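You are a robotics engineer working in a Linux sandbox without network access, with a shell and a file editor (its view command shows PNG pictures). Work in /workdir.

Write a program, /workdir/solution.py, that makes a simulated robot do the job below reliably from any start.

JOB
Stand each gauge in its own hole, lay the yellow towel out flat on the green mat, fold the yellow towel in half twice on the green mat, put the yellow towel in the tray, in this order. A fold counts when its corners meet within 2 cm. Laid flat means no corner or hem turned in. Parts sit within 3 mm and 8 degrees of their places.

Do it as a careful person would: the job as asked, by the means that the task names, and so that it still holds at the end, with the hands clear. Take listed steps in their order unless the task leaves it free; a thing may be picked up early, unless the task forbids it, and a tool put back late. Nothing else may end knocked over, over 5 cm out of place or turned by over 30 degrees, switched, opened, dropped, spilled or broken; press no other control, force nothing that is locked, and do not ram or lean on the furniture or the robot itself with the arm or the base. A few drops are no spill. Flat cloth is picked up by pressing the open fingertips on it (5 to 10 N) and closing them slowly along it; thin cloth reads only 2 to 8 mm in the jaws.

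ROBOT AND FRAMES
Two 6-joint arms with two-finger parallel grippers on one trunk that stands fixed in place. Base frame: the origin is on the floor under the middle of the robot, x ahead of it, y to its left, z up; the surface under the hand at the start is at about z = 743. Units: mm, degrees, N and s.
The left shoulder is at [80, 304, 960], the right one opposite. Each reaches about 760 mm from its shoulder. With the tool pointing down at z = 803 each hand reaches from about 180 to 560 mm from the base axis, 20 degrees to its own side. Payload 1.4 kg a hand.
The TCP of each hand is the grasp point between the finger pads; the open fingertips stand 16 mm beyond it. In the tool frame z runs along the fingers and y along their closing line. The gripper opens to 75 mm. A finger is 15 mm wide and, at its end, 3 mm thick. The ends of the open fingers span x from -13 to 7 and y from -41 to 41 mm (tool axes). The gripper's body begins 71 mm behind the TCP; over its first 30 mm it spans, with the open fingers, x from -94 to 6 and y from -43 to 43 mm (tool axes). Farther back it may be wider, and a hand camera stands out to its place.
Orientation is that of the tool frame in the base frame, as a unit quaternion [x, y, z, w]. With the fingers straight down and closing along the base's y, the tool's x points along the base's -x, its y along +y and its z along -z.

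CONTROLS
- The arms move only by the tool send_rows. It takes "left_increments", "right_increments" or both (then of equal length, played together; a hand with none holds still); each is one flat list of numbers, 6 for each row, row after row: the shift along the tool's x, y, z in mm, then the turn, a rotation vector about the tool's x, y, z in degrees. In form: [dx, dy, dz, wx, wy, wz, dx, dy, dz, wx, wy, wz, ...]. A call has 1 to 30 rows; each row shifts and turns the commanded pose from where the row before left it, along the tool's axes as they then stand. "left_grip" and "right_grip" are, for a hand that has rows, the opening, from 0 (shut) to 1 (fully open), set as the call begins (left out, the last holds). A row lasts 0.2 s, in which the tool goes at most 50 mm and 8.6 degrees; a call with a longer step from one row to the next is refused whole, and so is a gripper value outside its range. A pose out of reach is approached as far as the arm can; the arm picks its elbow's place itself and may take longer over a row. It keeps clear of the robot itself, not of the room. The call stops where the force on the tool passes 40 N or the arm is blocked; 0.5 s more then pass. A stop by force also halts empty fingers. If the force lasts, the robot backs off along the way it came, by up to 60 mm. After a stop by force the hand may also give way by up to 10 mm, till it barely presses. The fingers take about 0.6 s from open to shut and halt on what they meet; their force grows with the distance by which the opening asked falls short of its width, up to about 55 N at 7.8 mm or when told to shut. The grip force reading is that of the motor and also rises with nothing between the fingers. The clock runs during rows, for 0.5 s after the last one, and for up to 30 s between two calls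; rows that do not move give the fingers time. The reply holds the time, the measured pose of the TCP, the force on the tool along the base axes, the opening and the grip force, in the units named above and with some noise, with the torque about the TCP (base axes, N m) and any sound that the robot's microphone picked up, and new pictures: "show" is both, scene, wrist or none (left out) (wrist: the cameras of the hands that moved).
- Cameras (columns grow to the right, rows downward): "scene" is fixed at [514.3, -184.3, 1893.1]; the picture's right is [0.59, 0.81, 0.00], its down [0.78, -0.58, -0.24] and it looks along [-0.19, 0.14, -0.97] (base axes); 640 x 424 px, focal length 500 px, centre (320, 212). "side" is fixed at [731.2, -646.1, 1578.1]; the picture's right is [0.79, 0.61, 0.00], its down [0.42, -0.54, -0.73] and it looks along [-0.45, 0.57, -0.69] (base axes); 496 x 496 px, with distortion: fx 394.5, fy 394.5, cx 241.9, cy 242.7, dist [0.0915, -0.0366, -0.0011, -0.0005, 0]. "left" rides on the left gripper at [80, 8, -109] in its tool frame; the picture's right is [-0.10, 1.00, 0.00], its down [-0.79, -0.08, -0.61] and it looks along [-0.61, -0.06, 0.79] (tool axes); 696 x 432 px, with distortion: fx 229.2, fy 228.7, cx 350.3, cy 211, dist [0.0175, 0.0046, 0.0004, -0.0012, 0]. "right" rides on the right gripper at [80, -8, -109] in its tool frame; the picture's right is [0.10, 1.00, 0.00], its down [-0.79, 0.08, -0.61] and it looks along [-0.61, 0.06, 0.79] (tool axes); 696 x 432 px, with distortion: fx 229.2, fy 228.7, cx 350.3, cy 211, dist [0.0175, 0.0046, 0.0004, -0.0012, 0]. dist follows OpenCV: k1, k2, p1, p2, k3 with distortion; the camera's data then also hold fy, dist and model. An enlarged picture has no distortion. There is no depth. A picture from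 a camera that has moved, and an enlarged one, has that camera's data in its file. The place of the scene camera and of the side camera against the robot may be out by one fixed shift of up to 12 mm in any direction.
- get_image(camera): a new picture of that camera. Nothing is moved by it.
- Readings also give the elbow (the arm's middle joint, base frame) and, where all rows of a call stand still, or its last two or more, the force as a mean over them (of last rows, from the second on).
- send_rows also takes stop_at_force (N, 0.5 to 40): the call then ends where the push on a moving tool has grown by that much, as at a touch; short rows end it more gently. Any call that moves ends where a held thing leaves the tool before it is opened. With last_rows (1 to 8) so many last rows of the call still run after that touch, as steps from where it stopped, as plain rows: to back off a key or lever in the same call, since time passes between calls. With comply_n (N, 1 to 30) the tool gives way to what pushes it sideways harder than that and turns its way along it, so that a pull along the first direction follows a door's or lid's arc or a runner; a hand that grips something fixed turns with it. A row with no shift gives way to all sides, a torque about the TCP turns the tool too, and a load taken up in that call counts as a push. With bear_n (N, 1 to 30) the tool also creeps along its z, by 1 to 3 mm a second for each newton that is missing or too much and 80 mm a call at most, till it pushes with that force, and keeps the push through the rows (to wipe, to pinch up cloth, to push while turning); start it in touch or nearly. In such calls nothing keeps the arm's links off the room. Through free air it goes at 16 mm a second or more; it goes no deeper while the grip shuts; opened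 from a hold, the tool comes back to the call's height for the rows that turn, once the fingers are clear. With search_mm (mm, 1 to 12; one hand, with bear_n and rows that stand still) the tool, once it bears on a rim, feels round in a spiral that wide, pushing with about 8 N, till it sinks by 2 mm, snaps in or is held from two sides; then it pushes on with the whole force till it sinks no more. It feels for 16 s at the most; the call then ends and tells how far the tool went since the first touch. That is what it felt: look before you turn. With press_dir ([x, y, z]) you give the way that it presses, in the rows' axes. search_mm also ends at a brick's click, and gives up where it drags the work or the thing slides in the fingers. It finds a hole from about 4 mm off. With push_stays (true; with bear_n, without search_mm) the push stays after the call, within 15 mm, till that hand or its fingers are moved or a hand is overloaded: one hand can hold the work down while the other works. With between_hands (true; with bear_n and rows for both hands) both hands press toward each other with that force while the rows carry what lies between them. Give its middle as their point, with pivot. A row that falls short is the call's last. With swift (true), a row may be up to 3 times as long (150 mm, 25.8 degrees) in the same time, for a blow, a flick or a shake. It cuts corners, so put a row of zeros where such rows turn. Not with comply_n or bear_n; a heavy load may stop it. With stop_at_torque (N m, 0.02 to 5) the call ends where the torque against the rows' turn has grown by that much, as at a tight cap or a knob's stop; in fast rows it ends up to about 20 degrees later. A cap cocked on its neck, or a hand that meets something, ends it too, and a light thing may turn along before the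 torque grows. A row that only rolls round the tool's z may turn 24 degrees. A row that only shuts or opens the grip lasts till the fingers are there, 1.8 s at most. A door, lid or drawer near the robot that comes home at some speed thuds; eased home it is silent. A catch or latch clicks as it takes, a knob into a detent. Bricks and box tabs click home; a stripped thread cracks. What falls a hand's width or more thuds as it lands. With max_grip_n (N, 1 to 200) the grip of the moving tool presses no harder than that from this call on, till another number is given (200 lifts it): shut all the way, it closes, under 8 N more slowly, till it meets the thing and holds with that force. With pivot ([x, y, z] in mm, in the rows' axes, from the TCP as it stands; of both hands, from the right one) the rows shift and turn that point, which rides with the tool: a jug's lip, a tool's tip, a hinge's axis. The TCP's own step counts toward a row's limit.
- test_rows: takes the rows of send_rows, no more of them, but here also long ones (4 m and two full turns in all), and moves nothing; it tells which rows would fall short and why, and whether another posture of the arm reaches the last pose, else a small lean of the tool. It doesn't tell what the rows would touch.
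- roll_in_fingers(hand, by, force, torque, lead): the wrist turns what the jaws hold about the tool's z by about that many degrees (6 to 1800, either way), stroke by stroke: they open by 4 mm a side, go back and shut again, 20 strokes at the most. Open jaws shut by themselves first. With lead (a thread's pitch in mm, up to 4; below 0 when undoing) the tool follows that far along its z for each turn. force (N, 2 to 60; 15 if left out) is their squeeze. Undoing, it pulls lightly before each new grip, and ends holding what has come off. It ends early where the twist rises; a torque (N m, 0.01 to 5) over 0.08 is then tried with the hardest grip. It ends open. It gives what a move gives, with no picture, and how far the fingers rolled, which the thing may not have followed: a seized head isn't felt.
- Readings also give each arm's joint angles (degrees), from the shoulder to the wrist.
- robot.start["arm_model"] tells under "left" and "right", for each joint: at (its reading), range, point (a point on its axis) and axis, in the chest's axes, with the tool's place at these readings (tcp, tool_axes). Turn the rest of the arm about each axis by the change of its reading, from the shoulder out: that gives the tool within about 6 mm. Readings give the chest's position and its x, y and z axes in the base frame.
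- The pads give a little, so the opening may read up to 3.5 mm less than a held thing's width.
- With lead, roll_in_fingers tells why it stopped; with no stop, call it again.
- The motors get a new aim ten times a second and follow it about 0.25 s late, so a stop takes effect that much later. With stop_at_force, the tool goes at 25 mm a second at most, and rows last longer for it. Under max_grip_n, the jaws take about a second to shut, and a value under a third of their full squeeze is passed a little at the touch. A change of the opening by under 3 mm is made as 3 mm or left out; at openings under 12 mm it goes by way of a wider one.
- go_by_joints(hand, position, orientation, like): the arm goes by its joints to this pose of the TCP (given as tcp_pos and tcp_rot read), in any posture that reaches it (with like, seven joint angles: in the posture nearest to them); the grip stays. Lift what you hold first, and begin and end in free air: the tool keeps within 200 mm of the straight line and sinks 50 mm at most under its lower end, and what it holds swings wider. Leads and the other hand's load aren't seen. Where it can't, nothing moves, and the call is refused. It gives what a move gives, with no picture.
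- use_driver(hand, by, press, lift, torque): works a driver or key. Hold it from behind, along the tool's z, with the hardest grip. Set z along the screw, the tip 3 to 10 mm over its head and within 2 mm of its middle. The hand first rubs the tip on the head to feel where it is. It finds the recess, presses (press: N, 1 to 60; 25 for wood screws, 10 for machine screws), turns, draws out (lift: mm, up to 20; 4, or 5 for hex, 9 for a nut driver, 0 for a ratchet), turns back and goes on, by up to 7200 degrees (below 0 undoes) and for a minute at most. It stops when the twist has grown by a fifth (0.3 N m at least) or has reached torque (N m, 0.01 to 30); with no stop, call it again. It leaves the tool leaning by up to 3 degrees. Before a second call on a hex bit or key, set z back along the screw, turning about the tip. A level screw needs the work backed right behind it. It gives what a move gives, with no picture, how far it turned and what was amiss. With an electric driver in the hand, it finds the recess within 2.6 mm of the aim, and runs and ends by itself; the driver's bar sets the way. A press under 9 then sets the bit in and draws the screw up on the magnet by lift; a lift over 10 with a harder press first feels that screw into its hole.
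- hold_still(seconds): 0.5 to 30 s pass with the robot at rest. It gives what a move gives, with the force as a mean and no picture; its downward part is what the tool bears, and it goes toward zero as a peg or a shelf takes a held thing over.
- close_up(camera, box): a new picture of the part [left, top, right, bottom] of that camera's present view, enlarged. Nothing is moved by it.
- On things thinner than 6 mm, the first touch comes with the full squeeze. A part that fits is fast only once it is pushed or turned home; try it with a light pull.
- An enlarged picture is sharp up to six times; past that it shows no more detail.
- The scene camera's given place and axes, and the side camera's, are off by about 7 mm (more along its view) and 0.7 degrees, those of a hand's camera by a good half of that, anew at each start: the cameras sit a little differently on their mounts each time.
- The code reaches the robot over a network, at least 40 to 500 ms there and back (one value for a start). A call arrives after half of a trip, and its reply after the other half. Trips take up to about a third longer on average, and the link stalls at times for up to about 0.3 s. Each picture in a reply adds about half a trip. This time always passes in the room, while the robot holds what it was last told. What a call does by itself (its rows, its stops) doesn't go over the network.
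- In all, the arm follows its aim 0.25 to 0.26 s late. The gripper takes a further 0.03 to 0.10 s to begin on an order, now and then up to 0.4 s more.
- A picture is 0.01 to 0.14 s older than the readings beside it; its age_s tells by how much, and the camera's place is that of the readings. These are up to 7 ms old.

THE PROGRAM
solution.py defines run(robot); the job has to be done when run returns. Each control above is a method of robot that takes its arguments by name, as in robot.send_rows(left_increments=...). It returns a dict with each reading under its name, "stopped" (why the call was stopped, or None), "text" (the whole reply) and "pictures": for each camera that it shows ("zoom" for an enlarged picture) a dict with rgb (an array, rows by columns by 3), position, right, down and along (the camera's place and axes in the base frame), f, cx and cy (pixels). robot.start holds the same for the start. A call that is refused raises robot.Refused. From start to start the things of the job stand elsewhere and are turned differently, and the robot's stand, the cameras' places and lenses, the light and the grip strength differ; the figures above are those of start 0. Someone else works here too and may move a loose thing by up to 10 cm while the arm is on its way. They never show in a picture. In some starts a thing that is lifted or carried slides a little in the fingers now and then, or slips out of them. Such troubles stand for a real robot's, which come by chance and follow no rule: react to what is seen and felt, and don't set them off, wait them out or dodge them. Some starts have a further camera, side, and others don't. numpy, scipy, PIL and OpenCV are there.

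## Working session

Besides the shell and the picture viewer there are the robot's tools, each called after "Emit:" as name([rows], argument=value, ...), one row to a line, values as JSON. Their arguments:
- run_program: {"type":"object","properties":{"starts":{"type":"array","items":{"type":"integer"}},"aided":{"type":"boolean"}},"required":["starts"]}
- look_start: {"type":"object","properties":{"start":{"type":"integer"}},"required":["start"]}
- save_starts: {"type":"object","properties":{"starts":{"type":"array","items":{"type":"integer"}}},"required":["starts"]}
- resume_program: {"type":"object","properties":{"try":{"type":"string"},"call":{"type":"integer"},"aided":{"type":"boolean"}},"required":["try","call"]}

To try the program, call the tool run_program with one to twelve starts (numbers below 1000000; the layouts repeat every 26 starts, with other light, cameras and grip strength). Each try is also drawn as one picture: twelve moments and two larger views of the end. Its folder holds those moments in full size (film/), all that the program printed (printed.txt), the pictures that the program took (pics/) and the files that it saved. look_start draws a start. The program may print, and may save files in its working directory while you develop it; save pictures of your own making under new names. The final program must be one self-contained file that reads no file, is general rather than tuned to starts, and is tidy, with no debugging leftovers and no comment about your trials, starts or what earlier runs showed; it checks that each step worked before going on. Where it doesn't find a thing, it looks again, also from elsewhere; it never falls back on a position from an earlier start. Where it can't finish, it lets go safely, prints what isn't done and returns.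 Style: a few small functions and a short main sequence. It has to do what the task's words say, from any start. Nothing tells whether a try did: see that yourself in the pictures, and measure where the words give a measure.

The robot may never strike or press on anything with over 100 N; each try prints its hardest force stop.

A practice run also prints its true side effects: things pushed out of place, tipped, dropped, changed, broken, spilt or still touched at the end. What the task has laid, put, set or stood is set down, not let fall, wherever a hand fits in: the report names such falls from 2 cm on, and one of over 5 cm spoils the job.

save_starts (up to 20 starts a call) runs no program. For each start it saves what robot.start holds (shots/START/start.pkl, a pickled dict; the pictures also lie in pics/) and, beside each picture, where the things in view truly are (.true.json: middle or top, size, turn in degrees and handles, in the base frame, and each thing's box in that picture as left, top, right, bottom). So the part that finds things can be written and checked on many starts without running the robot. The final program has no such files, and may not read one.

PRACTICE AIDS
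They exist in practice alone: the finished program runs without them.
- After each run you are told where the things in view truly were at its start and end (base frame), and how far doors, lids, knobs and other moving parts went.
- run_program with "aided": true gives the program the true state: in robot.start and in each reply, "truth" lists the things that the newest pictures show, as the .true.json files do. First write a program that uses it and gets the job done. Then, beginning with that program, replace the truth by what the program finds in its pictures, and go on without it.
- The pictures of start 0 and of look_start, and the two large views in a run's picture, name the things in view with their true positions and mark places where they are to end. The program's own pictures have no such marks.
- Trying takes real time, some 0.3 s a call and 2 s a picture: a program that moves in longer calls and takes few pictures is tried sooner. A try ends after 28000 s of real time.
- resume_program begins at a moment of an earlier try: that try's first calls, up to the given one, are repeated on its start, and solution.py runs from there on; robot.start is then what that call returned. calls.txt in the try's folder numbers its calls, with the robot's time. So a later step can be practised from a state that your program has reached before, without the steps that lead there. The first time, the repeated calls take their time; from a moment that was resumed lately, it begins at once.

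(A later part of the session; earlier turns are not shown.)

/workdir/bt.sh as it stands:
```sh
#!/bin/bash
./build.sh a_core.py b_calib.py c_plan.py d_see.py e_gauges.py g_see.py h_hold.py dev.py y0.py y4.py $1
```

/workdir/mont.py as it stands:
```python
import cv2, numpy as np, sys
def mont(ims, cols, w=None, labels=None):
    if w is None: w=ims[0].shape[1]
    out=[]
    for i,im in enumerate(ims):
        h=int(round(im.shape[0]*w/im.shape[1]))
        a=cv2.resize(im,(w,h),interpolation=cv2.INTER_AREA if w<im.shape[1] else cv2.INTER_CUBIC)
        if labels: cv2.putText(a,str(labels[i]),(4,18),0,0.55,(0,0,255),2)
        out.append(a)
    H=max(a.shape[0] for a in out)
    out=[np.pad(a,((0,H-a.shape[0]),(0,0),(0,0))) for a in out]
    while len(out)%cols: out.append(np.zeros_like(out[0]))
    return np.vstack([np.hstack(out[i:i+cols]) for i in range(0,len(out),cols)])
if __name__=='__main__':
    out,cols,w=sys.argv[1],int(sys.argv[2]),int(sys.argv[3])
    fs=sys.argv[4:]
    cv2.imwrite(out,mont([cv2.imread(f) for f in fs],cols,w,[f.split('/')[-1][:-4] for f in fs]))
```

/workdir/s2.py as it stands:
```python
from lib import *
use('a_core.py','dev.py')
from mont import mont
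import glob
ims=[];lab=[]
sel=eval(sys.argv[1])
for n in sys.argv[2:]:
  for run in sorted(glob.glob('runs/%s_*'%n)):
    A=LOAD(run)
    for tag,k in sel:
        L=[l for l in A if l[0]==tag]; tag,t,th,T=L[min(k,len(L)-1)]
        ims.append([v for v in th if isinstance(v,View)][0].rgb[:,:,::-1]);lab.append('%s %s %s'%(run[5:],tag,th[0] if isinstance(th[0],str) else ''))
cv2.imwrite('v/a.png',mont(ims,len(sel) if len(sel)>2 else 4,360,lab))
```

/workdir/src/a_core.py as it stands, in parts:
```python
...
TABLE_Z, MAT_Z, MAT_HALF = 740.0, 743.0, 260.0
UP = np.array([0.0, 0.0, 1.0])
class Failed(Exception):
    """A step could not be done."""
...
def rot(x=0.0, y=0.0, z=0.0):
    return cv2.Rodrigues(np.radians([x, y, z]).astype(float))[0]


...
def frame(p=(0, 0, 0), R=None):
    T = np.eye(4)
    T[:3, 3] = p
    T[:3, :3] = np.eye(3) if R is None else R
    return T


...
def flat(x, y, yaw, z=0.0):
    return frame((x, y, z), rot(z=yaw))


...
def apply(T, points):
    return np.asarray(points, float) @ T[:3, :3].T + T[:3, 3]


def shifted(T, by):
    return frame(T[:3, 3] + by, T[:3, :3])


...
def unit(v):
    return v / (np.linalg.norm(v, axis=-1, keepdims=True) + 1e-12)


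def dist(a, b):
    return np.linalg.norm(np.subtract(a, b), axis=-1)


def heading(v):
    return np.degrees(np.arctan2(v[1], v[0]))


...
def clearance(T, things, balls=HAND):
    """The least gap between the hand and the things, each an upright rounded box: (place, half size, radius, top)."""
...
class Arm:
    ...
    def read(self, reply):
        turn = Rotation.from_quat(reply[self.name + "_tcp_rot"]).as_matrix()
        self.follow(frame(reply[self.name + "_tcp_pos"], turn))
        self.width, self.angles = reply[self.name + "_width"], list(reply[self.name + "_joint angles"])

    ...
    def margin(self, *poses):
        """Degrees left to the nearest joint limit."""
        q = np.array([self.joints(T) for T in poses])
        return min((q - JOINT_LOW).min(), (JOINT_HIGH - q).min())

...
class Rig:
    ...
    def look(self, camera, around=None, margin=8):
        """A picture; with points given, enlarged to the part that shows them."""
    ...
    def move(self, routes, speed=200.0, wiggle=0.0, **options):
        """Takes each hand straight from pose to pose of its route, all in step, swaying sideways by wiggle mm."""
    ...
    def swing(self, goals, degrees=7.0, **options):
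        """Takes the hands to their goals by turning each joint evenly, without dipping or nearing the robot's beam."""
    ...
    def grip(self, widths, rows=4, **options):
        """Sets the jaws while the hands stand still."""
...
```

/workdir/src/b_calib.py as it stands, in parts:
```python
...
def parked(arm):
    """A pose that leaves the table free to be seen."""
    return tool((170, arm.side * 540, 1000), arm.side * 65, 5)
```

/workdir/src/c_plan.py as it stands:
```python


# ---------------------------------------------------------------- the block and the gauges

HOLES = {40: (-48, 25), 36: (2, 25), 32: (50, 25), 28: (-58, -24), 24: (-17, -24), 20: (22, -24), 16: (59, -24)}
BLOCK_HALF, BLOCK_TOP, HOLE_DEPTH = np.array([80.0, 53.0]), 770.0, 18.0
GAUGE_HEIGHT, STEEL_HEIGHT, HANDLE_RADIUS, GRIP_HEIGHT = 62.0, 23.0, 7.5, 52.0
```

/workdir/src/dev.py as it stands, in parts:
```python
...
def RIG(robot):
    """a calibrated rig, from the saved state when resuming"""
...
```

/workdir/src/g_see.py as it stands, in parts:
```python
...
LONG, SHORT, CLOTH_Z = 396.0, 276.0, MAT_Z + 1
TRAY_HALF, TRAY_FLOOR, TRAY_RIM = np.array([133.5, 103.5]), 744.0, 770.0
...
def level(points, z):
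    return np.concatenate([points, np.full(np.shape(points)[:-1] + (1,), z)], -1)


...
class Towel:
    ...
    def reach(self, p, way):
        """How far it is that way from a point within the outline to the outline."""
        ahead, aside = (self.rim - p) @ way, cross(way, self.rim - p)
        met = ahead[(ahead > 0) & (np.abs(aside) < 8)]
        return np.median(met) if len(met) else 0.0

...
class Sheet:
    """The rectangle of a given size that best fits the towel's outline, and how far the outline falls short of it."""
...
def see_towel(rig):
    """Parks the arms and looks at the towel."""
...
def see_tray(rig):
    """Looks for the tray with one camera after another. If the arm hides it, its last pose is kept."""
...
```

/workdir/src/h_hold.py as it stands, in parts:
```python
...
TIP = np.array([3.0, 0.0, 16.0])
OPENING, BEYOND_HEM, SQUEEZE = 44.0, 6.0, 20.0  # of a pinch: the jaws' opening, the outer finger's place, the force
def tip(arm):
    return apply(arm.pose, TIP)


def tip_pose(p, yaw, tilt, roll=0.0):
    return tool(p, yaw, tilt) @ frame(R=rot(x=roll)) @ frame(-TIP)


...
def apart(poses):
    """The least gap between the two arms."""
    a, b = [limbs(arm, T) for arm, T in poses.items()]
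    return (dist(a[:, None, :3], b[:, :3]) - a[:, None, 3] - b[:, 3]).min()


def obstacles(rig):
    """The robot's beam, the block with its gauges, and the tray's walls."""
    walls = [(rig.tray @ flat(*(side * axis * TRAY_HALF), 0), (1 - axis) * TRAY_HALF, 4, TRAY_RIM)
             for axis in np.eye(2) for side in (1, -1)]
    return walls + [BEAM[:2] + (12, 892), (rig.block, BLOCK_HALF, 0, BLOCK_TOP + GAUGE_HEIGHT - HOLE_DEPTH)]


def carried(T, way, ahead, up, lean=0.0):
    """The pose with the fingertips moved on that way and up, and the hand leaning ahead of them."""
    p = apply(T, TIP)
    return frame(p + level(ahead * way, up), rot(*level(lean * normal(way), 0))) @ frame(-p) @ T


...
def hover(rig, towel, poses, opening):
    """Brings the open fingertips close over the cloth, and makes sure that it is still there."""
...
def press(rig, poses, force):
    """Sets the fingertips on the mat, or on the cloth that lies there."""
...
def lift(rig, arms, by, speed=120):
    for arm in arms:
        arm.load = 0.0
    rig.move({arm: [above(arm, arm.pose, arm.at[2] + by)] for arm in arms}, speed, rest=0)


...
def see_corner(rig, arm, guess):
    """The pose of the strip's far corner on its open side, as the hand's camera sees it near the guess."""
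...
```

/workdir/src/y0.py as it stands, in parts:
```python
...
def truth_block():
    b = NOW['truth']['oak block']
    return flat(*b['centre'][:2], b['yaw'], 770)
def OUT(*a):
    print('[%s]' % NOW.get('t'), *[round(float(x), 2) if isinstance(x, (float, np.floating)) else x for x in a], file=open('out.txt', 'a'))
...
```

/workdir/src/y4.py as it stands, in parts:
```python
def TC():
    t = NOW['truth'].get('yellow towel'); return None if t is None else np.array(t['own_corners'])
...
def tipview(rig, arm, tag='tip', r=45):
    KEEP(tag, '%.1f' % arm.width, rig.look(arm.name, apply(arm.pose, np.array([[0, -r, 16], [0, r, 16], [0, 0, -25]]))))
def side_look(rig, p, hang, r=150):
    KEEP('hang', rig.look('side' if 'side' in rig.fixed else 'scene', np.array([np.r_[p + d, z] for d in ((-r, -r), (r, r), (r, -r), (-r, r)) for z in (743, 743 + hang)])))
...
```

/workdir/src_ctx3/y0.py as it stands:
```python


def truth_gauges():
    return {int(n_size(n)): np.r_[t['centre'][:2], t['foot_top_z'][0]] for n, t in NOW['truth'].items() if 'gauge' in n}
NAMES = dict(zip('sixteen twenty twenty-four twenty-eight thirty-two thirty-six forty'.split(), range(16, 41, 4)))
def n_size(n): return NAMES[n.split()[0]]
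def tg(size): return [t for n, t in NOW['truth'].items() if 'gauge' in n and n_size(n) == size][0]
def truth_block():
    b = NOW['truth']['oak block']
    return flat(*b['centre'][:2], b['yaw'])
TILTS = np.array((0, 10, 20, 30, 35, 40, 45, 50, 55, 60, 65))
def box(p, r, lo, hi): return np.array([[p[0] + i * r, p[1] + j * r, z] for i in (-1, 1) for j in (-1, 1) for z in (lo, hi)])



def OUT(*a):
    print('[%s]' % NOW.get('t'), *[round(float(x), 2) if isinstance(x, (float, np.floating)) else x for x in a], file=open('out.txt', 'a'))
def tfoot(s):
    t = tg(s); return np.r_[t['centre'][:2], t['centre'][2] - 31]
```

View /workdir/v/a.png

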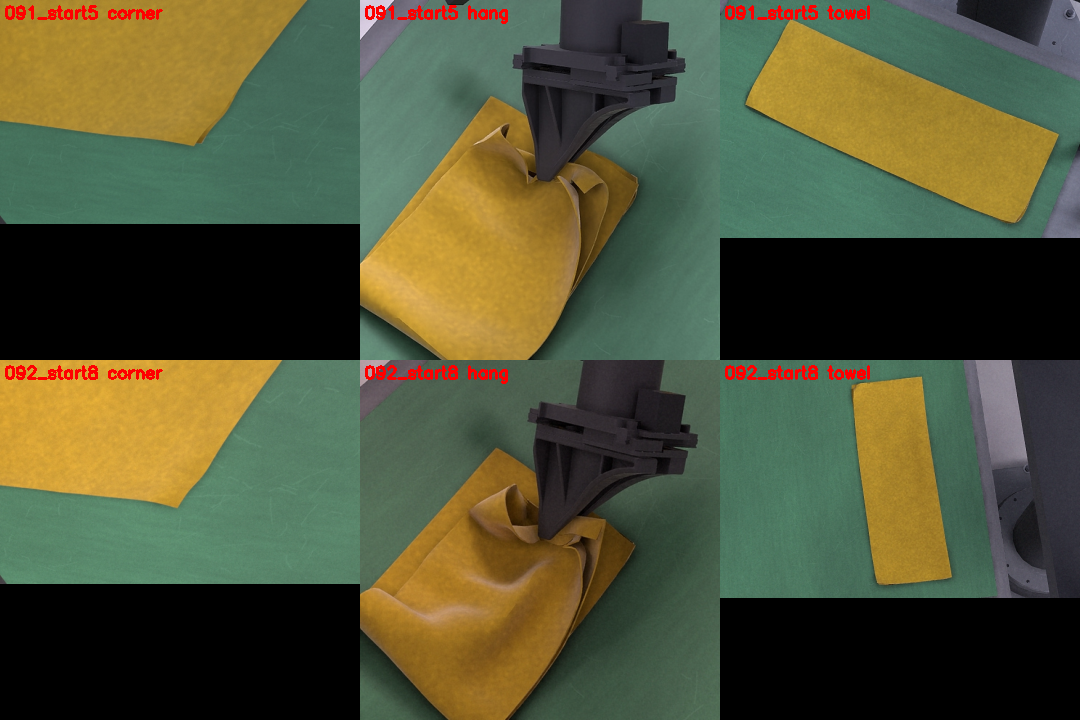

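```bash
cd /workdir && sed -n '120,132p' runs/092_start8/calls.txt | cut -c1-110; cat > src/z21.py <<'E'

def POP():
    L = open('/workdir/queue.txt').read().splitlines(); open('/workdir/queue.txt', 'w').write('\n'.join(L[1:]))
    return eval(L[0])
P = dict(gap=36, depth=22, lean=50, slant=58, slide=12, pin=0, mid=66, over=0, endlean=10)
def M(tag, rig):
    rig.look('scene'); C = TC()
    OUT(tag, 'max', int(dist(C[:, None], C).max()), (C - (0, 0, 744)).astype(int).tolist(), rig.right.width)
def leaning(p, way, up, lean, opening=None):
    """fingertips (or the lower one) at p; the hand leans back from way by lean"""
    T = carried(tip_pose(level(p, MAT_Z), heading(way) - 90, 0), way, 0, up, -lean)
    return T if opening is None else T @ frame((0, opening / 2 + 3, 0))
def low(arm, gap): return apply(arm.pose, (3, -gap / 2 - 3, 16))
def glide(rig, arm, route, speed=40):
    lag = np.zeros(3)
    for k in range(3):
        rig.move({arm: [shifted(T, lag) for T in (route if k == 0 else route[-1:])]}, speed, pressing=True, rest=1)
        left = (apply(route[-1], TIP) - tip(arm)) * (1, 1, 0)
        if np.linalg.norm(left) < 4: break
        lag = lag + left + 0.5 * UP
    OUT('  glide', left, lag, tip(arm)[2] - apply(route[-1], TIP)[2])
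def scoop(rig, towel):
    arm, sheet = rig.right, Sheet(towel, (SHORT / 2, LONG / 2)); way = sheet.axes[1]
    edge = sheet.middle - towel.reach(sheet.middle, -way) * way
    route = [leaning(edge + d * way, way, up, P['lean'], P['gap']) for d, up in ((-12, 6), (-10, 1), (P['depth'], 0.5))]
    OUT('SCOOP', edge, arm.margin(*route), min(clearance(T, obstacles(rig)) for T in route))
    hover(rig, towel, {arm: route[0]}, P['gap'])
    rig.move({arm: route[:2]}, 40, rest=1); glide(rig, arm, route[2:])
    rig.grip({arm: 0}, 5, max_grip_n=SQUEEZE); M(' clamped', rig)
    return edge, way
def drag(rig, towel):
    arm = rig.right; edge, way = scoop(rig, towel); tray = see_tray(rig); w = tray[:2, 1]
    def over(short, up, lean): return leaning(tray[:2, 3] + np.clip((edge - tray[:2, 3]) @ tray[:2, 0], -40, 40) * tray[:2, 0] - (TRAY_HALF[1] - short) * w, w, up, lean)
    route = [leaning(edge + 10 * way, way, 30, 55), over(230, 46, 60), over(110, 42, 55), over(60, 30, 35), over(14, 12, 10)]
    OUT(' margin', arm.margin(*route), [int(clearance(T, obstacles(rig))) for T in route])
    rig.move({arm: route[:3]}, 60); M(' half', rig); side_look(rig, tray[:2, 3] + (0, 80), 20, 110)
    rig.move({arm: route[3:]}, 60); M(' in', rig); side_look(rig, tray[:2, 3], 20, 110)
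    rig.move({arm: [over(20, 14, 10)]}, 60, grips={arm: 14}, rest=3)
    rig.move({arm: [over(14, 45, 10), over(14, 90, 0)]}, 60, rest=0)
def clamp_end(rig, towel):
    arm, sheet = rig.right, Sheet(towel, (SHORT / 2, LONG)); out, way = sheet.axes
    p = sheet.middle - (LONG / 2 - 30) * way
    width = towel.width(p, out); spine = p - towel.reach(p, -out) * out
    spine = spine - towel.reach(spine + 40 * out, -way) * way
    d, g, mid = unit(way + out), 30, width - P['mid']
    def at(x, y, up, toward_): return leaning(spine + x * out + y * way, toward_, up, P['slant'], g)
    route = [at(-14, 8, 6, d), at(-12, 8, 0, d), at(14, 20, -0.5, d), at(35, P['slide'] + 4, 0, unit(2 * way + out)), at(mid + P['over'], P['slide'], 0, way), at(mid, P['depth'], 0, way)]
    OUT('END', spine, width, arm.margin(*route), [int(clearance(T, obstacles(rig))) for T in route])
    if P['pin']:
        pin = leaning(spine + 60 * out + P['pin'] * way, -way, 0, 40); pin = pin @ frame(TIP) @ frame(R=rot(z=180)) @ frame(-TIP)
        OUT(' pin', rig.left.margin(pin), min(apart({rig.left: pin, arm: T}) for T in route))
        hover(rig, None, {rig.left: pin}, 0); press(rig, {rig.left: pin}, 4.0)
    hover(rig, None, {arm: route[0]}, g); rig.move({arm: route[:2]}, 40, rest=1)
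    glide(rig, arm, route[2:3]); M(' under', rig); tipview(rig, arm, 'hang', 60)
    glide(rig, arm, route[3:]); M(' slid', rig); tipview(rig, arm, 'hang', 60)
    rig.grip({arm: 0}, 5, max_grip_n=SQUEEZE); M(' clamped', rig)
    if P['pin']: lift(rig, [rig.left], 60); rig.swing({rig.left: parked(rig.left)}, rest=0)
    return flat(*(spine + width * out + (rig.mat[1] + 5 - spine[1]) / way[1] * way), sheet.yaw)
def flap(corner):
    L = P['endlean']; e = -P['depth']
    course = ((-300, 150, -30), (-208, 153, -10), (-165, 128, 0), (-90, 50, L), (-55, 28, L), (e, 12, L), (e + 10, 14, L), (e + 30, 25, L), (e + 35, 90, 0))
    return [leaning(apply(corner, (-P['mid'], a, 0))[:2], corner[:2, 1], up, -lean) for a, up, lean in course]
def fold2(rig, towel):
    arm = rig.right; corner = clamp_end(rig, towel)
    rig.move({arm: [shifted(arm.pose, (0, -5, 45))] + flap(corner)[:2]}, 100); M(' apex', rig)
    route = flap(see_corner(rig, arm, corner)); OUT(' margin', arm.margin(*route))
    rig.move({arm: route[2:6]}, 70); M(' laid', rig); side_look(rig, tip(arm)[:2], 20, 80)
    rig.move({arm: route[6:7]}, 60, grips={arm: 20}, rest=2)
    rig.move({arm: route[7:]}, 60, rest=0)
def main(robot):
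    q = POP(); P.update(q); OUT(q); rig = RIG(robot); rig.block = truth_block(); rig.tray = None
    see_tray(rig)
    for step in P['do']:
        towel = see_towel(rig); M('NOW', rig)
        dict(f=fold2, t=drag)[step](rig, towel)
    see_towel(rig); M('END', rig)
E
./bt.sh z21.py; printf "dict(do='ft')\ndict(do='ft')\n" > queue.txt
```

```text
120 228.1 s close_up
121 234.4 s send_rows
122 234.4 s get_image
123 234.5 s close_up
124 236.5 s send_rows
125 241.9 s send_rows
126 247.3 s send_rows
127 247.4 s close_up
128 247.5 s close_up
129 247.6 s get_image
130 251.8 s send_rows
131 253.7 s send_rows
132 253.8 s close_up
```

Emit:
resume_program(try="054_start8", call=102, aided=true)

```text
start 8: the program ran to its end; ended at 272 s after 43 calls; force stops 0; side effects: none; picture: runs/093_start8/film.png
truly, at the start (base frame, mm): oak block middle [532.0, 297.0, 755.0], turned -72.0 degrees; sixteen millimetre gauge middle [416.0, 358.0, 771.0], turned -154.0 degrees; twenty millimetre gauge middle [356.0, 326.0, 771.0], turned -8.0 degrees; twenty-four millimetre gauge middle [359.0, 259.0, 771.0], turned -20.0 degrees; twenty-eight millimetre gauge middle [295.0, 363.0, 771.0], turned 137.0 degrees; thirty-two millimetre gauge middle [416.0, 302.0, 771.0], turned 71.0 degrees; thirty-six millimetre gauge middle [380.0, 416.0, 771.0], turned 33.0 degrees; forty millimetre gauge middle [601.0, 451.0, 771.0], turned -25.0 degrees; yellow towel middle [364.0, -148.0, 764.0], its own corners [[345.0, -200.0, 744.0], [413.0, -244.0, 757.0], [444.0, -191.0, 744.0], [337.0, 3.0, 744.0]], 27% lying open; green mat top [505.0, -50.0, 743.0], turned -90.0 degrees; tray top [420.0, -435.0, 744.0], turned -90.0 degrees
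truly, at the end (base frame, mm): oak block middle [532.0, 297.0, 755.0], turned -72.0 degrees; sixteen millimetre gauge middle [416.0, 358.0, 771.0], turned -154.0 degrees; twenty millimetre gauge middle [356.0, 326.0, 771.0], turned -8.0 degrees; twenty-four millimetre gauge middle [359.0, 259.0, 771.0], turned -20.0 degrees; twenty-eight millimetre gauge middle [295.0, 363.0, 771.0], turned 137.0 degrees; thirty-two millimetre gauge middle [416.0, 302.0, 771.0], turned 71.0 degrees; thirty-six millimetre gauge middle [380.0, 416.0, 771.0], turned 33.0 degrees; forty millimetre gauge middle [601.0, 451.0, 771.0], turned -25.0 degrees; yellow towel middle [405.0, -25.0, 746.0], its own corners [[478.0, -200.0, 744.0], [475.0, -187.0, 746.0], [458.0, 164.0, 755.0], [455.0, 166.0, 752.0]], 49% lying open; green mat top [505.0, -50.0, 743.0], turned -90.0 degrees; tray top [469.0, -432.0, 744.0], turned -98.0 degrees; tray middle [469.0, -432.0, 755.0], turned -98.0 degrees
[43 272s] STOPPED stopped in row 3 (right hand): the held thing left the tool; the commanded pose is now the measured one
CRASH Failed('stopped in row 3 (right hand): the held thing left the tool; the commanded pose is now the measured one') [('drag', 2054), ('move', 418), ('play', 391)]
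real 125 cpu 2
```

```bash
cd /workdir; cat > o.sh <<'E'
#!/bin/bash
for n in "$@"; do for r in runs/${n}_*; do echo $r; grep -v -e '] tray' -e TOWEL -e '] *sheet' $r/out.txt | sed 's/^\[[^]]*\] *//; s/, /,/g; s/  */ /g' | cut -c1-170; done; done
E
chmod +x o.sh; ./o.sh 093; python3 s2.py "[('hang',0),('hang',1),('hang',2),('towel',1),('hang',3),('towel',2)]" 093
```

```text
runs/093_start8
{'do': 'ft'}
NOW max 392 [[467,-225,0],[464,-218,2],[459,165,11],[457,167,7]] 23.6
END [ 330.4 -229.8] 139.28 8.04 [0,-6,-7,-6,0,6]
glide [ 1.3 1. -0. ] [-8.9 1.5 0.5] 5.22
under max 392 [[467,-225,0],[464,-218,2],[459,165,11],[457,167,7]] 29.1
glide [-1.3 -0. -0. ] [0. 0. 0.] 2.42
slid max 383 [[481,-217,0],[478,-210,2],[458,164,11],[455,166,8]] 29.4
clamped max 383 [[481,-217,0],[478,-210,2],[458,164,11],[455,166,8]] 0.0
apex max 383 [[481,-217,0],[478,-210,2],[458,164,11],[455,166,8]] 0.0
corner [-96.1 56.4] -231.65 [370.2 13.8]
corner [ -2.8 130.2] 2.45 [463.4 87.5]
corner [ 16.3 -154. ] -79.98 [ 482.5 -196.6]
corner [ -76.4 -170.3] -175.04 [ 389.8 -213. ]
margin 8.82
laid max 383 [[481,-217,0],[478,-210,2],[458,164,11],[455,166,8]] 0.0
NOW max 383 [[481,-217,0],[478,-210,2],[458,164,11],[455,166,8]] 20.1
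SCOOP [ 414.3 -224.7] 34.57 9.21
glide [-1.2 -0.7 -0. ] [-0.6 0.7 1. ] 1.81
clamped max 366 [[477,-200,0],[473,-189,6],[458,164,11],[455,166,8]] 0.0
margin -8.64 [11,4,22,18,-7]
```

View /workdir/v/a.png

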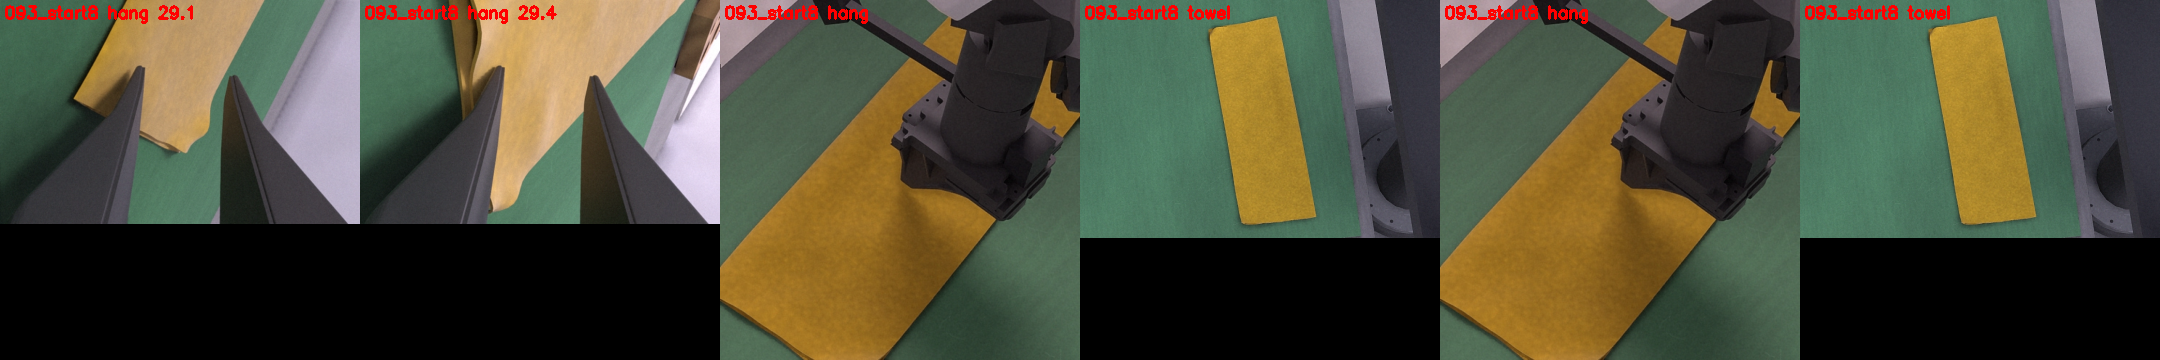

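```bash
cd /workdir && python3 - <<'E'
s=open('src/z21.py').read()
s=s.replace("slant=58","slant=50").replace("M(' clamped', rig)\n    if P['pin']","M(' clamped', rig)\n    if arm.width < 1: raise Failed('missed')\n    if P['pin']")
s=s.replace("over(230, 46, 60), over(110, 42, 55), over(60, 30, 35), over(14, 12, 10)","over(230, 46, 45), over(110, 42, 40), over(60, 30, 25), over(18, 12, 0)").replace("30, 55), over","30, 50), over").replace("over(20, 14, 10)","over(22, 14, 0)").replace("over(14, 45, 10)","over(14, 45, 0)")
open('src/z21.py','w').write(s)
s=open('s2.py').read()
s=s.replace("len(sel) if len(sel)>2 else 4,360","len(sel) if 2<len(sel)<5 else 3 if len(sel)>4 else 4,360")
open('s2.py','w').write(s)
E
./bt.sh z21.py; printf "dict(do='ft')\ndict(do='t')\n" > queue.txt
```

```text
(no output)
```

Emit:
resume_program(try="054_start8", call=102, aided=true)

```text
start 8: the program ran to its end; ended at 285 s after 51 calls; force stops 0; side effects: none; picture: runs/094_start8/film.png
truly, at the start (base frame, mm): oak block middle [532.0, 297.0, 755.0], turned -72.0 degrees; sixteen millimetre gauge middle [416.0, 358.0, 771.0], turned -154.0 degrees; twenty millimetre gauge middle [356.0, 326.0, 771.0], turned -8.0 degrees; twenty-four millimetre gauge middle [359.0, 259.0, 771.0], turned -20.0 degrees; twenty-eight millimetre gauge middle [295.0, 363.0, 771.0], turned 137.0 degrees; thirty-two millimetre gauge middle [416.0, 302.0, 771.0], turned 71.0 degrees; thirty-six millimetre gauge middle [380.0, 416.0, 771.0], turned 33.0 degrees; forty millimetre gauge middle [601.0, 451.0, 771.0], turned -25.0 degrees; yellow towel middle [364.0, -148.0, 764.0], its own corners [[345.0, -200.0, 744.0], [413.0, -244.0, 757.0], [444.0, -191.0, 744.0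], [337.0, 3.0, 744.0]], 27% lying open; green mat top [505.0, -50.0, 743.0], turned -90.0 degrees; tray top [420.0, -435.0, 744.0], turned -90.0 degrees
truly, at the end (base frame, mm): oak block middle [532.0, 297.0, 755.0], turned -72.0 degrees; sixteen millimetre gauge middle [416.0, 358.0, 771.0], turned -154.0 degrees; twenty millimetre gauge middle [356.0, 326.0, 771.0], turned -8.0 degrees; twenty-four millimetre gauge middle [359.0, 259.0, 771.0], turned -20.0 degrees; twenty-eight millimetre gauge middle [295.0, 363.0, 771.0], turned 137.0 degrees; thirty-two millimetre gauge middle [416.0, 302.0, 771.0], turned 71.0 degrees; thirty-six millimetre gauge middle [380.0, 416.0, 771.0], turned 33.0 degrees; forty millimetre gauge middle [601.0, 451.0, 771.0], turned -25.0 degrees; yellow towel middle [414.0, -442.0, 753.0], its own corners [[515.0, -447.0, 748.0], [452.0, -367.0, 758.0], [470.0, -342.0, 757.0], [439.0, -350.0, 781.0]], 30% lying open; green mat top [505.0, -50.0, 743.0], turned -90.0 degrees; tray top [420.0, -435.0, 744.0], turned -90.0 degrees; tray middle [420.0, -435.0, 755.0], turned -90.0 degrees
real 218 cpu 2
```

Emit:
resume_program(try="092_start8", call=126, aided=true)

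```text
start 8: the program ran to its end; ended at 285 s after 27 calls; force stops 0; side effects: none; picture: runs/095_start8/film.png
truly, at the start (base frame, mm): oak block middle [532.0, 297.0, 755.0], turned -72.0 degrees; sixteen millimetre gauge middle [416.0, 358.0, 771.0], turned -154.0 degrees; twenty millimetre gauge middle [356.0, 326.0, 771.0], turned -8.0 degrees; twenty-four millimetre gauge middle [359.0, 259.0, 771.0], turned -20.0 degrees; twenty-eight millimetre gauge middle [295.0, 363.0, 771.0], turned 137.0 degrees; thirty-two millimetre gauge middle [416.0, 302.0, 771.0], turned 71.0 degrees; thirty-six millimetre gauge middle [380.0, 416.0, 771.0], turned 33.0 degrees; forty millimetre gauge middle [601.0, 451.0, 771.0], turned -25.0 degrees; yellow towel middle [364.0, -148.0, 764.0], its own corners [[345.0, -200.0, 744.0], [413.0, -244.0, 757.0], [444.0, -191.0, 744.0], [337.0, 3.0, 744.0]], 27% lying open; green mat top [505.0, -50.0, 743.0], turned -90.0 degrees; tray top [420.0, -435.0, 744.0], turned -90.0 degrees
truly, at the end (base frame, mm): oak block middle [532.0, 297.0, 755.0], turned -72.0 degrees; sixteen millimetre gauge middle [416.0, 358.0, 771.0], turned -154.0 degrees; twenty millimetre gauge middle [356.0, 326.0, 771.0], turned -8.0 degrees; twenty-four millimetre gauge middle [359.0, 259.0, 771.0], turned -20.0 degrees; twenty-eight millimetre gauge middle [295.0, 363.0, 771.0], turned 137.0 degrees; thirty-two millimetre gauge middle [416.0, 302.0, 771.0], turned 71.0 degrees; thirty-six millimetre gauge middle [380.0, 416.0, 771.0], turned 33.0 degrees; forty millimetre gauge middle [601.0, 451.0, 771.0], turned -25.0 degrees; yellow towel middle [430.0, -435.0, 748.0], its own corners [[500.0, -361.0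, 757.0], [497.0, -359.0, 757.0], [488.0, -340.0, 762.0], [486.0, -338.0, 758.0]], 27% lying open; green mat top [505.0, -50.0, 743.0], turned -90.0 degrees; tray top [420.0, -435.0, 744.0], turned -90.0 degrees; tray middle [420.0, -435.0, 755.0], turned -90.0 degrees
real 103 cpu 2
```

```bash
cd /workdir; ./o.sh 094 095; python3 s2.py "[('hang',0),('hang',1),('towel',1),('towel',2)]" 094 095
```

```text
runs/094_start8
{'do': 'ft'}
NOW max 392 [[467,-225,0],[464,-218,2],[459,165,11],[457,167,7]] 23.6
END [ 330.3 -229.8] 139.29 9.89 [11,5,6,6,14,20]
glide [-2.6 0.9 -0. ] [0. 0. 0.] 0.94
under max 392 [[466,-225,0],[463,-218,2],[459,165,11],[457,167,7]] 29.4
glide [-1.7 0.5 -0. ] [0. 0. 0.] 1.5
slid max 388 [[471,-221,0],[460,-213,11],[459,165,11],[457,167,8]] 29.4
clamped max 388 [[471,-221,0],[458,-211,10],[459,165,11],[457,167,8]] 1.9
apex max 319 [[515,-260,0],[459,-265,150],[468,-7,3],[434,22,12]] 1.9
corner [ 1.1 29.8] 0.22 [467.3 -12.8]
margin 12.98
laid max 198 [[513,-160,0],[458,-43,18],[468,-7,3],[434,22,12]] 1.9
NOW max 198 [[513,-160,1],[454,-34,14],[468,-7,3],[434,22,12]] 19.8
SCOOP [ 414.8 -216.7] 33.37 14.9
glide [-0. 2.3 0. ] [0. 0. 0.] -0.31
clamped max 198 [[512,-160,0],[454,-34,14],[468,-7,3],[434,22,12]] 3.4
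margin 7.67 [27,8,47,25,-5]
half max 175 [[522,-389,1],[473,-287,19],[492,-264,8],[462,-224,12]] 3.4
in max 127 [[515,-448,9],[452,-367,14],[470,-342,13],[439,-350,37]] 3.7
END max 127 [[515,-447,4],[452,-367,14],[470,-342,13],[439,-350,37]] 13.6
runs/095_start8
{'do': 't'}
NOW max 17 [[483,-56,19],[480,-60,16],[479,-49,7],[475,-47,6]] 30.4
SCOOP [ 424.1 -247.3] 28.23 3.6
glide [-1.8 3. 0. ] [0. 0. 0.] -0.39
clamped max 18 [[483,-49,19],[480,-53,16],[479,-43,6],[475,-40,5]] 3.7
margin 1.56 [16,8,47,25,-5]
half max 30 [[502,-271,14],[498,-275,13],[493,-248,9],[489,-246,7]] 3.7
in max 26 [[500,-361,13],[497,-359,13],[488,-340,18],[486,-338,14]] 3.7
END max 26 [[500,-361,13],[497,-359,13],[488,-340,18],[486,-338,14]] 13.6
```

View /workdir/v/a.png

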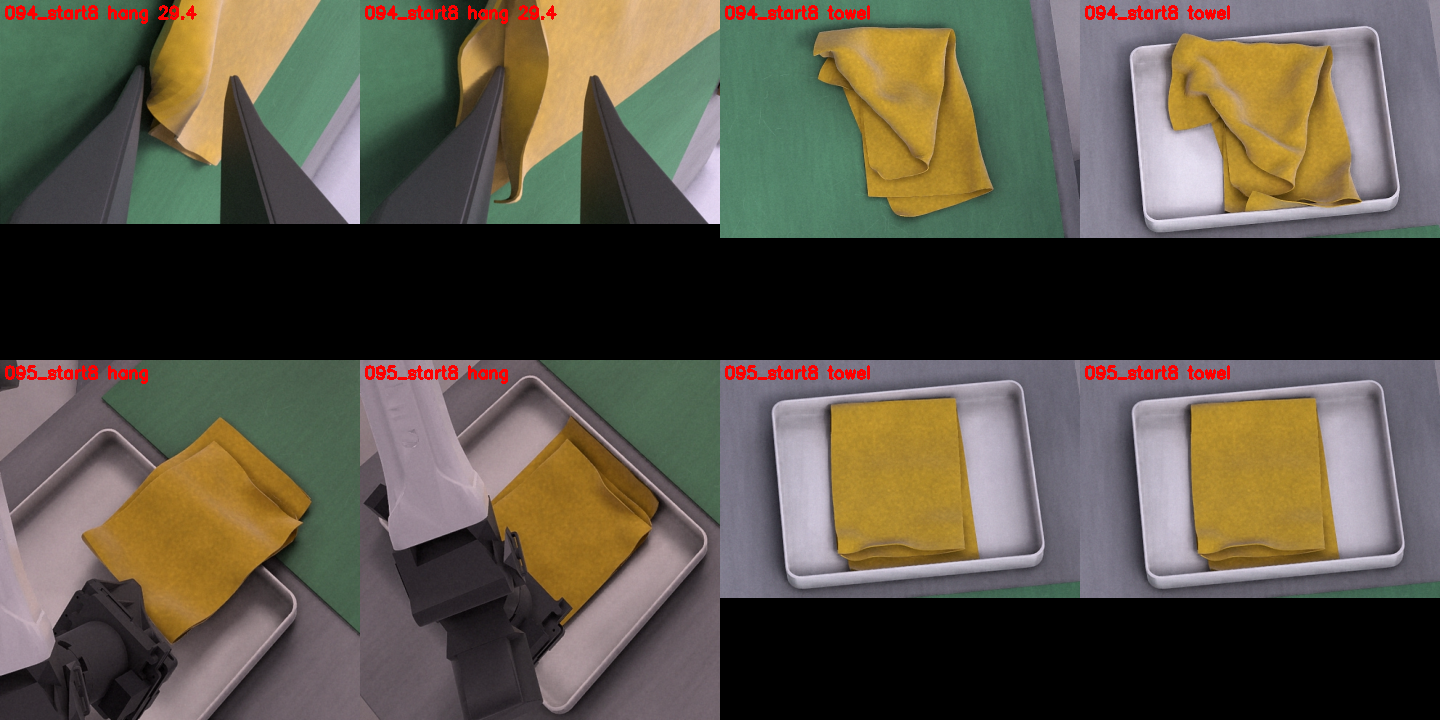

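```bash
cd /workdir && python3 - <<'E'
s=open('src/z21.py').read()
s=s.replace("at(-14, 8, 6, d), at(-12, 8, 0, d), at(14, 20, -0.5, d), at(35, P['slide'] + 4, 0, unit(2 * way + out))","at(-14, 10, 6, d), at(-12, 10, 0, d), at(18, P['slide'] + 4, -0.5, d), at(38, P['slide'] + 2, 0, unit(2 * way + out))")
s=s.replace("if arm.width < 1: raise","if arm.width < 2.2: raise").replace("at(mid, P['depth'], 0, way)]","at(mid, P['slide'], 0, way)]")
s=s.replace("e = -P['depth']","e = -P['slide'] + P['push']").replace("endlean=10","endlean=15, push=4")
open('src/z21.py','w').write(s)
E
./bt.sh z21.py; printf "dict(do='f',slide=25)\ndict(do='f',slide=25,pin=110)\n" > queue.txt
```

```text
(no output)
```

Emit:
resume_program(try="054_start8", call=102, aided=true)

```text
start 8: the program ran to its end; ended at 251 s after 31 calls; force stops 0; side effects: none; picture: runs/096_start8/film.png
truly, at the start (base frame, mm): oak block middle [532.0, 297.0, 755.0], turned -72.0 degrees; sixteen millimetre gauge middle [416.0, 358.0, 771.0], turned -154.0 degrees; twenty millimetre gauge middle [356.0, 326.0, 771.0], turned -8.0 degrees; twenty-four millimetre gauge middle [359.0, 259.0, 771.0], turned -20.0 degrees; twenty-eight millimetre gauge middle [295.0, 363.0, 771.0], turned 137.0 degrees; thirty-two millimetre gauge middle [416.0, 302.0, 771.0], turned 71.0 degrees; thirty-six millimetre gauge middle [380.0, 416.0, 771.0], turned 33.0 degrees; forty millimetre gauge middle [601.0, 451.0, 771.0], turned -25.0 degrees; yellow towel middle [364.0, -148.0, 764.0], its own corners [[345.0, -200.0, 744.0], [413.0, -244.0, 757.0], [444.0, -191.0, 744.0], [337.0, 3.0, 744.0]], 27% lying open; green mat top [505.0, -50.0, 743.0], turned -90.0 degrees; tray top [420.0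, -435.0, 744.0], turned -90.0 degrees
truly, at the end (base frame, mm): oak block middle [532.0, 297.0, 755.0], turned -72.0 degrees; sixteen millimetre gauge middle [416.0, 358.0, 771.0], turned -154.0 degrees; twenty millimetre gauge middle [356.0, 326.0, 771.0], turned -8.0 degrees; twenty-four millimetre gauge middle [359.0, 259.0, 771.0], turned -20.0 degrees; twenty-eight millimetre gauge middle [295.0, 363.0, 771.0], turned 137.0 degrees; thirty-two millimetre gauge middle [416.0, 302.0, 771.0], turned 71.0 degrees; thirty-six millimetre gauge middle [380.0, 416.0, 771.0], turned 33.0 degrees; forty millimetre gauge middle [601.0, 451.0, 771.0], turned -25.0 degrees; yellow towel middle [403.0, -120.0, 749.0], its own corners [[504.0, -105.0, 744.0], [462.0, -30.0, 756.0], [447.0, -16.0, 749.0], [444.0, -13.0, 749.0]], 31% lying open; green mat top [505.0, -50.0, 743.0], turned -90.0 degrees; tray top [420.0, -435.0, 744.0], turned -90.0 degrees; tray middle [420.0, -435.0, 755.0], turned -90.0 degrees
real 146 cpu 2
```

Emit:
resume_program(try="054_start5", call=90, aided=true)

```text
start 5: the program ran to its end; ended at 231 s after 26 calls; force stops 0; side effects: shop towel is still touched; picture: runs/097_start5/film.png
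truly, at the start (base frame, mm): oak block middle [611.0, 345.0, 755.0], turned 42.0 degrees; sixteen millimetre gauge middle [448.0, 433.0, 771.0], turned -42.0 degrees; twenty millimetre gauge middle [328.0, 221.0, 771.0], turned 70.0 degrees; twenty-four millimetre gauge middle [300.0, 270.0, 771.0], turned -142.0 degrees; twenty-eight millimetre gauge middle [396.0, 407.0, 771.0], turned -97.0 degrees; thirty-two millimetre gauge middle [401.0, 265.0, 771.0], turned -100.0 degrees; thirty-six millimetre gauge middle [371.0, 339.0, 771.0], turned 86.0 degrees; forty millimetre gauge middle [374.0, 499.0, 771.0], turned -69.0 degrees; yellow towel middle [331.0, -192.0, 763.0], its own corners [[317.0, -240.0, 744.0], [427.0, -219.0, 773.0], [438.0, -172.0, 744.0], [235.0, -97.0, 743.0]], 27% lying open; green mat top [505.0, -50.0, 743.0], turned -90.0 degrees; tray top [420.0, -435.0, 744.0], turned -90.0 degrees; tray middle [420.0, -435.0, 755.0], turned -90.0 degrees
truly, at the end (base frame, mm): oak block middle [611.0, 345.0, 755.0], turned 42.0 degrees; sixteen millimetre gauge middle [448.0, 433.0, 771.0], turned -42.0 degrees; twenty millimetre gauge middle [328.0, 221.0, 771.0], turned 70.0 degrees; twenty-four millimetre gauge middle [300.0, 270.0, 771.0], turned -142.0 degrees; twenty-eight millimetre gauge middle [396.0, 407.0, 771.0], turned -97.0 degrees; thirty-two millimetre gauge middle [401.0, 265.0, 771.0], turned -100.0 degrees; thirty-six millimetre gauge middle [371.0, 339.0, 771.0], turned 86.0 degrees; forty millimetre gauge middle [374.0, 499.0, 771.0], turned -69.0 degrees; yellow towel middle [403.0, -21.0, 745.0], its own corners [[468.0, -211.0, 744.0], [472.0, -210.0, 744.0], [462.0, 170.0, 754.0], [459.0, 173.0, 753.0]], 51%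 lying open; green mat top [505.0, -50.0, 743.0], turned -90.0 degrees; tray top [420.0, -435.0, 744.0], turned -90.0 degrees; tray middle [420.0, -435.0, 755.0], turned -90.0 degrees
CRASH Failed('missed') [('main', 2094), ('fold2', 2083), ('clamp_end', 2075)]
real 119 cpu 1
```

```bash
cd /workdir; ./o.sh 096 097; python3 s2.py "[('hang',0),('hang',1),('hang',2),('towel',1)]" 096 097
```

```text
runs/096_start8
{'do': 'f','slide': 25}
NOW max 392 [[467,-225,0],[464,-218,2],[459,165,11],[457,167,7]] 23.6
END [ 330.4 -229.8] 139.28 9.67 [11,5,9,10,22,22]
glide [-2.6 2.1 -0. ] [0. 0. 0.] 0.92
under max 391 [[467,-224,0],[463,-217,2],[459,165,11],[457,167,7]] 29.4
glide [-0.5 0.6 -0. ] [0. 0. 0.] 1.32
slid max 378 [[491,-210,0],[486,-203,2],[458,165,11],[455,167,8]] 29.4
clamped max 378 [[489,-210,0],[483,-204,2],[458,165,11],[456,167,8]] 2.2
apex max 262 [[486,-218,47],[483,-241,139],[447,-18,10],[443,-16,9]] 1.9
corner [-17. 30.3] 4.83 [449.2 -12.4]
margin 9.24
laid max 110 [[504,-106,0],[463,-34,14],[447,-17,8],[443,-14,7]] 1.9
END max 109 [[504,-105,0],[462,-30,12],[447,-16,5],[444,-13,5]] 20.1
runs/097_start5
{'do': 'f','slide': 25,'pin': 110}
NOW max 391 [[460,-215,0],[461,-217,1],[464,172,9],[460,174,9]] 23.5
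END [ 325.8 -219.6] 137.7 7.37 [10,6,14,14,27,27]
pin 52.7 51.21
glide [-1.4 -0.2 -0. ] [0. 0. 0.] 0.9
under max 390 [[460,-215,0],[461,-217,1],[462,170,10],[459,173,9]] 29.5
glide [-2. -1. -0.] [0. 0. 0.] 1.7
slid max 384 [[468,-211,0],[472,-210,0],[462,170,10],[459,173,9]] 29.5
clamped max 384 [[468,-211,0],[472,-210,0],[462,170,10],[459,173,9]] 0.0
```

View /workdir/v/a.png

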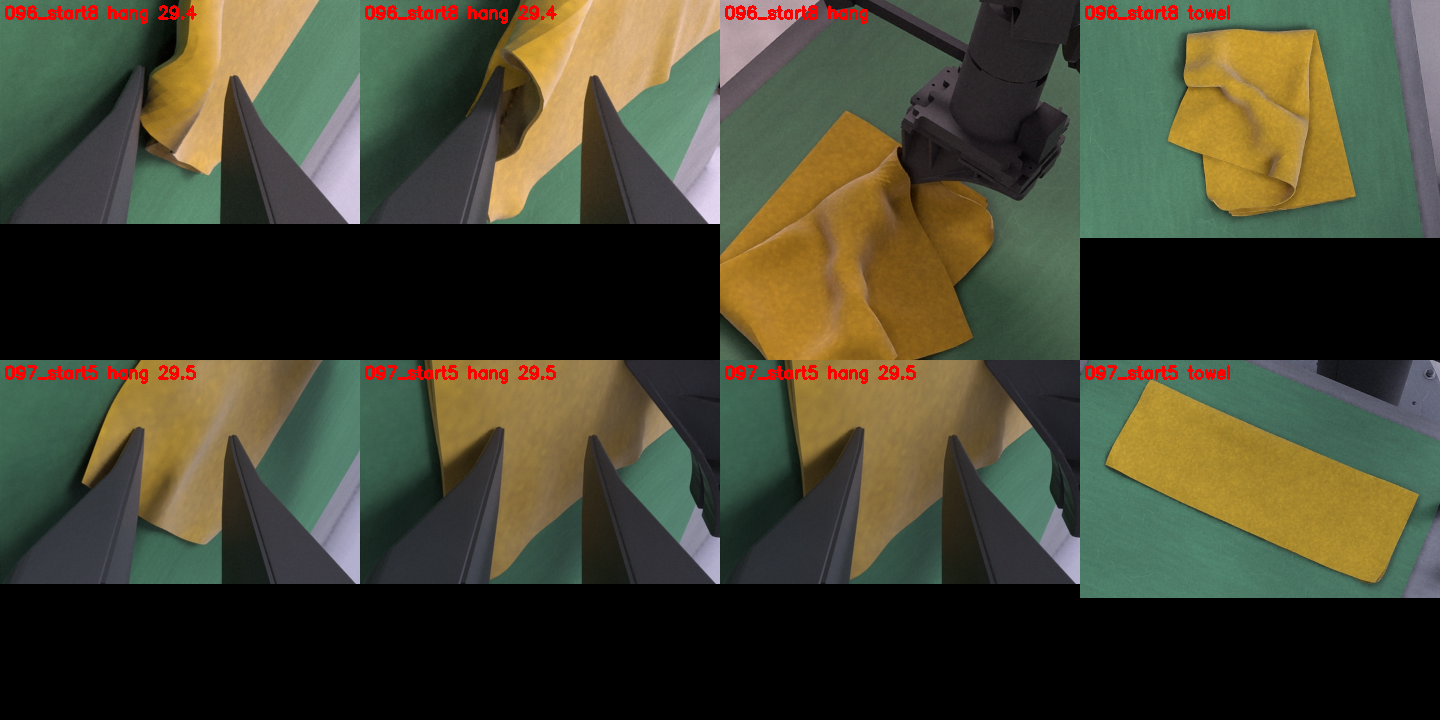

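```bash
cd /workdir && cat > e2.py <<'E'
import sys,re,glob,numpy as np
for n in sys.argv[1:]:
  for r in sorted(glob.glob('runs/%s_*'%n)):
    L=open(r+'/out.txt').read().splitlines()
    T=[np.array(eval(l[l.index('[['):l.index(']]')+2])) for l in L if 'TOWEL' in l]
    w=[l.split()[3] for l in L if '    w ' in l]; sw=[l.split()[3] for l in L if 'swept' in l or 'hard' in l]
    B=T[0]; mv=np.argsort(B[:,1])[:2]; st=np.argsort(B[:,1])[2:]
    print(r[5:],sw,w[:1],'before',(B[mv[0]]-B[mv[1]]),mv,[ (C[np.r_[np.sort(mv),np.sort(st)]]-np.r_[C[st,:2].mean(0),744]).astype(int).tolist() for C in T[1:3]])
E
python3 e2.py 083 084 085 086 087; ./o.sh 081 082 2>/dev/null | cut -c1-200; grep -l TRIAL runs/*/out.txt | xargs grep -h TRIAL | cut -c1-160
```

```text
083_start5 ['11.2', '2.9', '3.7'] ['2.9'] before [ 1 -2  1] [1 0] [[[5, -18, 7], [-5, -10, 21], [2, -3, 7], [-2, 3, 9]], [[3, -11, 8], [-14, -5, 22], [0, 0, 20], [0, 0, 19]]]
084_start8 ['11.2', '3.1', '5.3'] ['2.8'] before [ 3 -7 -2] [0 1] [[[-5, -28, 28], [-14, -8, 17], [1, -1, 6], [-1, 1, 5]], [[51, -50, 6], [-3, -11, 17], [1, -2, 5], [-1, 2, 5]]]
085_start7 ['3.2', '12.3', '7.6'] ['3.1'] before [ 2 -4  0] [1 0] [[[2, -42, 5], [-14, -26, 29], [2, -2, 9], [-2, 2, 9]], [[15, -37, 9], [-4, -29, 30], [6, -8, 5], [-6, 8, 13]]]
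086_start11 ['5.3', '15.2', '4.6'] ['5.3'] before [-1 -9  0] [2 3] [[[0, -12, 15], [-2, -10, 15], [-1, 1, 7], [1, -1, 0]], [[2, -26, 14], [0, -24, 14], [0, -3, 8], [0, 3, 1]]]
087_start3 ['6.5', '14.8', '3.8'] ['3.0'] before [-1 -2  0] [1 0] [[[7, -30, 8], [-4, 3, 18], [0, -1, 3], [0, 1, 1]], [[15, -25, 10], [-6, -1, 16], [0, -1, 7], [0, 1, 4]]]
runs/081_start11
runs/082_start3
[16 209s] TRIAL right roll before [-33.4 -35.4] [744. 745.] w 4.0 2.6 z [848. 845.]
[32 240s] TRIAL left roll before [-32.9 -36. ] [753. 753.] w 5.1 5.5 z [858. 854.]
[48 270s] TRIAL right base before [-35.  -35.1] [744. 744.] w 3.3 3.3 z [856. 852.]
[64 301s] TRIAL left base before [-37.3 -41.4] [751. 751.] w 5.1 5.5 z [857. 854.]
[80 332s] TRIAL right hard before [-37.3 -37.4] [744. 744.] w 2.6 2.6 z [857. 863.]
[96 362s] TRIAL left hard before [-34.7 -38.6] [750. 750.] w 2.4 2.6 z [862. 822.]
[112 393s] TRIAL right wide before [-57.1 -43.1] [744. 744.] w 13.4 12.5 z [852. 851.]
[128 424s] TRIAL left wide before [-56.3 -43.3] [757. 753.] w 9.7 4.0 z [851. 850.]
[16 225s] TRIAL right hard before [-37.8 -30.7] [744. 746.] w 2.2 2.2 z [744. 858.]
[32 252s] TRIAL left hard before [-20.8 -32.2] [752. 755.] w 4.7 3.1 z [875. 860.]
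[48 281s] TRIAL right wide before [-38.7 -51.1] [744. 744.] w 10.8 4.7 z [844. 842.]
[64 310s] TRIAL left wide before [-33.3 -58.8] [752. 746.] w 16.7 3.1 z [867. 851.]
[80 338s] TRIAL right roll before [-26.  -35.3] [744. 745.] w 18.0 2.8 z [811. 849.]
[96 366s] TRIAL left roll before [-16.8 -42.5] [748. 744.] w 14.6 3.1 z [856. 842.]
[112 394s] TRIAL right base before [-20.5 -33.7] [744. 746.] w 12.7 4.0 z [805. 849.]
[128 422s] TRIAL left base before [-20.1 -44.2] [753. 744.] w 9.3 3.1 z [855. 843.]
[16 249s] TRIAL right wide before [-47.7 -51.8] [744. 744.] w 8.3 3.6 z [843. 844.]
[32 279s] TRIAL left wide before [-48.9 -52. ] [754. 753.] w 11.8 5.5 z [851. 850.]
[50 312s] TRIAL right slow before [-38.7 -40.4] [744. 745.] w 12.3 12.5 z [744. 842.]
[68 345s] TRIAL left slow before [-22.1 -36.5] [747. 754.] w 3.2 2.9 z [866. 852.]
[84 375s] TRIAL right lowr before [-23.2 -39.8] [744. 744.] w 2.9 2.7 z [744. 837.]
[100 405s] TRIAL left lowr before [ -7.5 -41.1] [744. 753.] w 2.4 2.5 z [820. 857.]
[116 435s] TRIAL right roll before [-16.7 -50.1] [744. 744.] w 2.9 3.4 z [820. 835.]
[132 465s] TRIAL left roll before [ -2.8 -36.5] [744. 763.] w 2.9 2.9 z [844. 866.]
```

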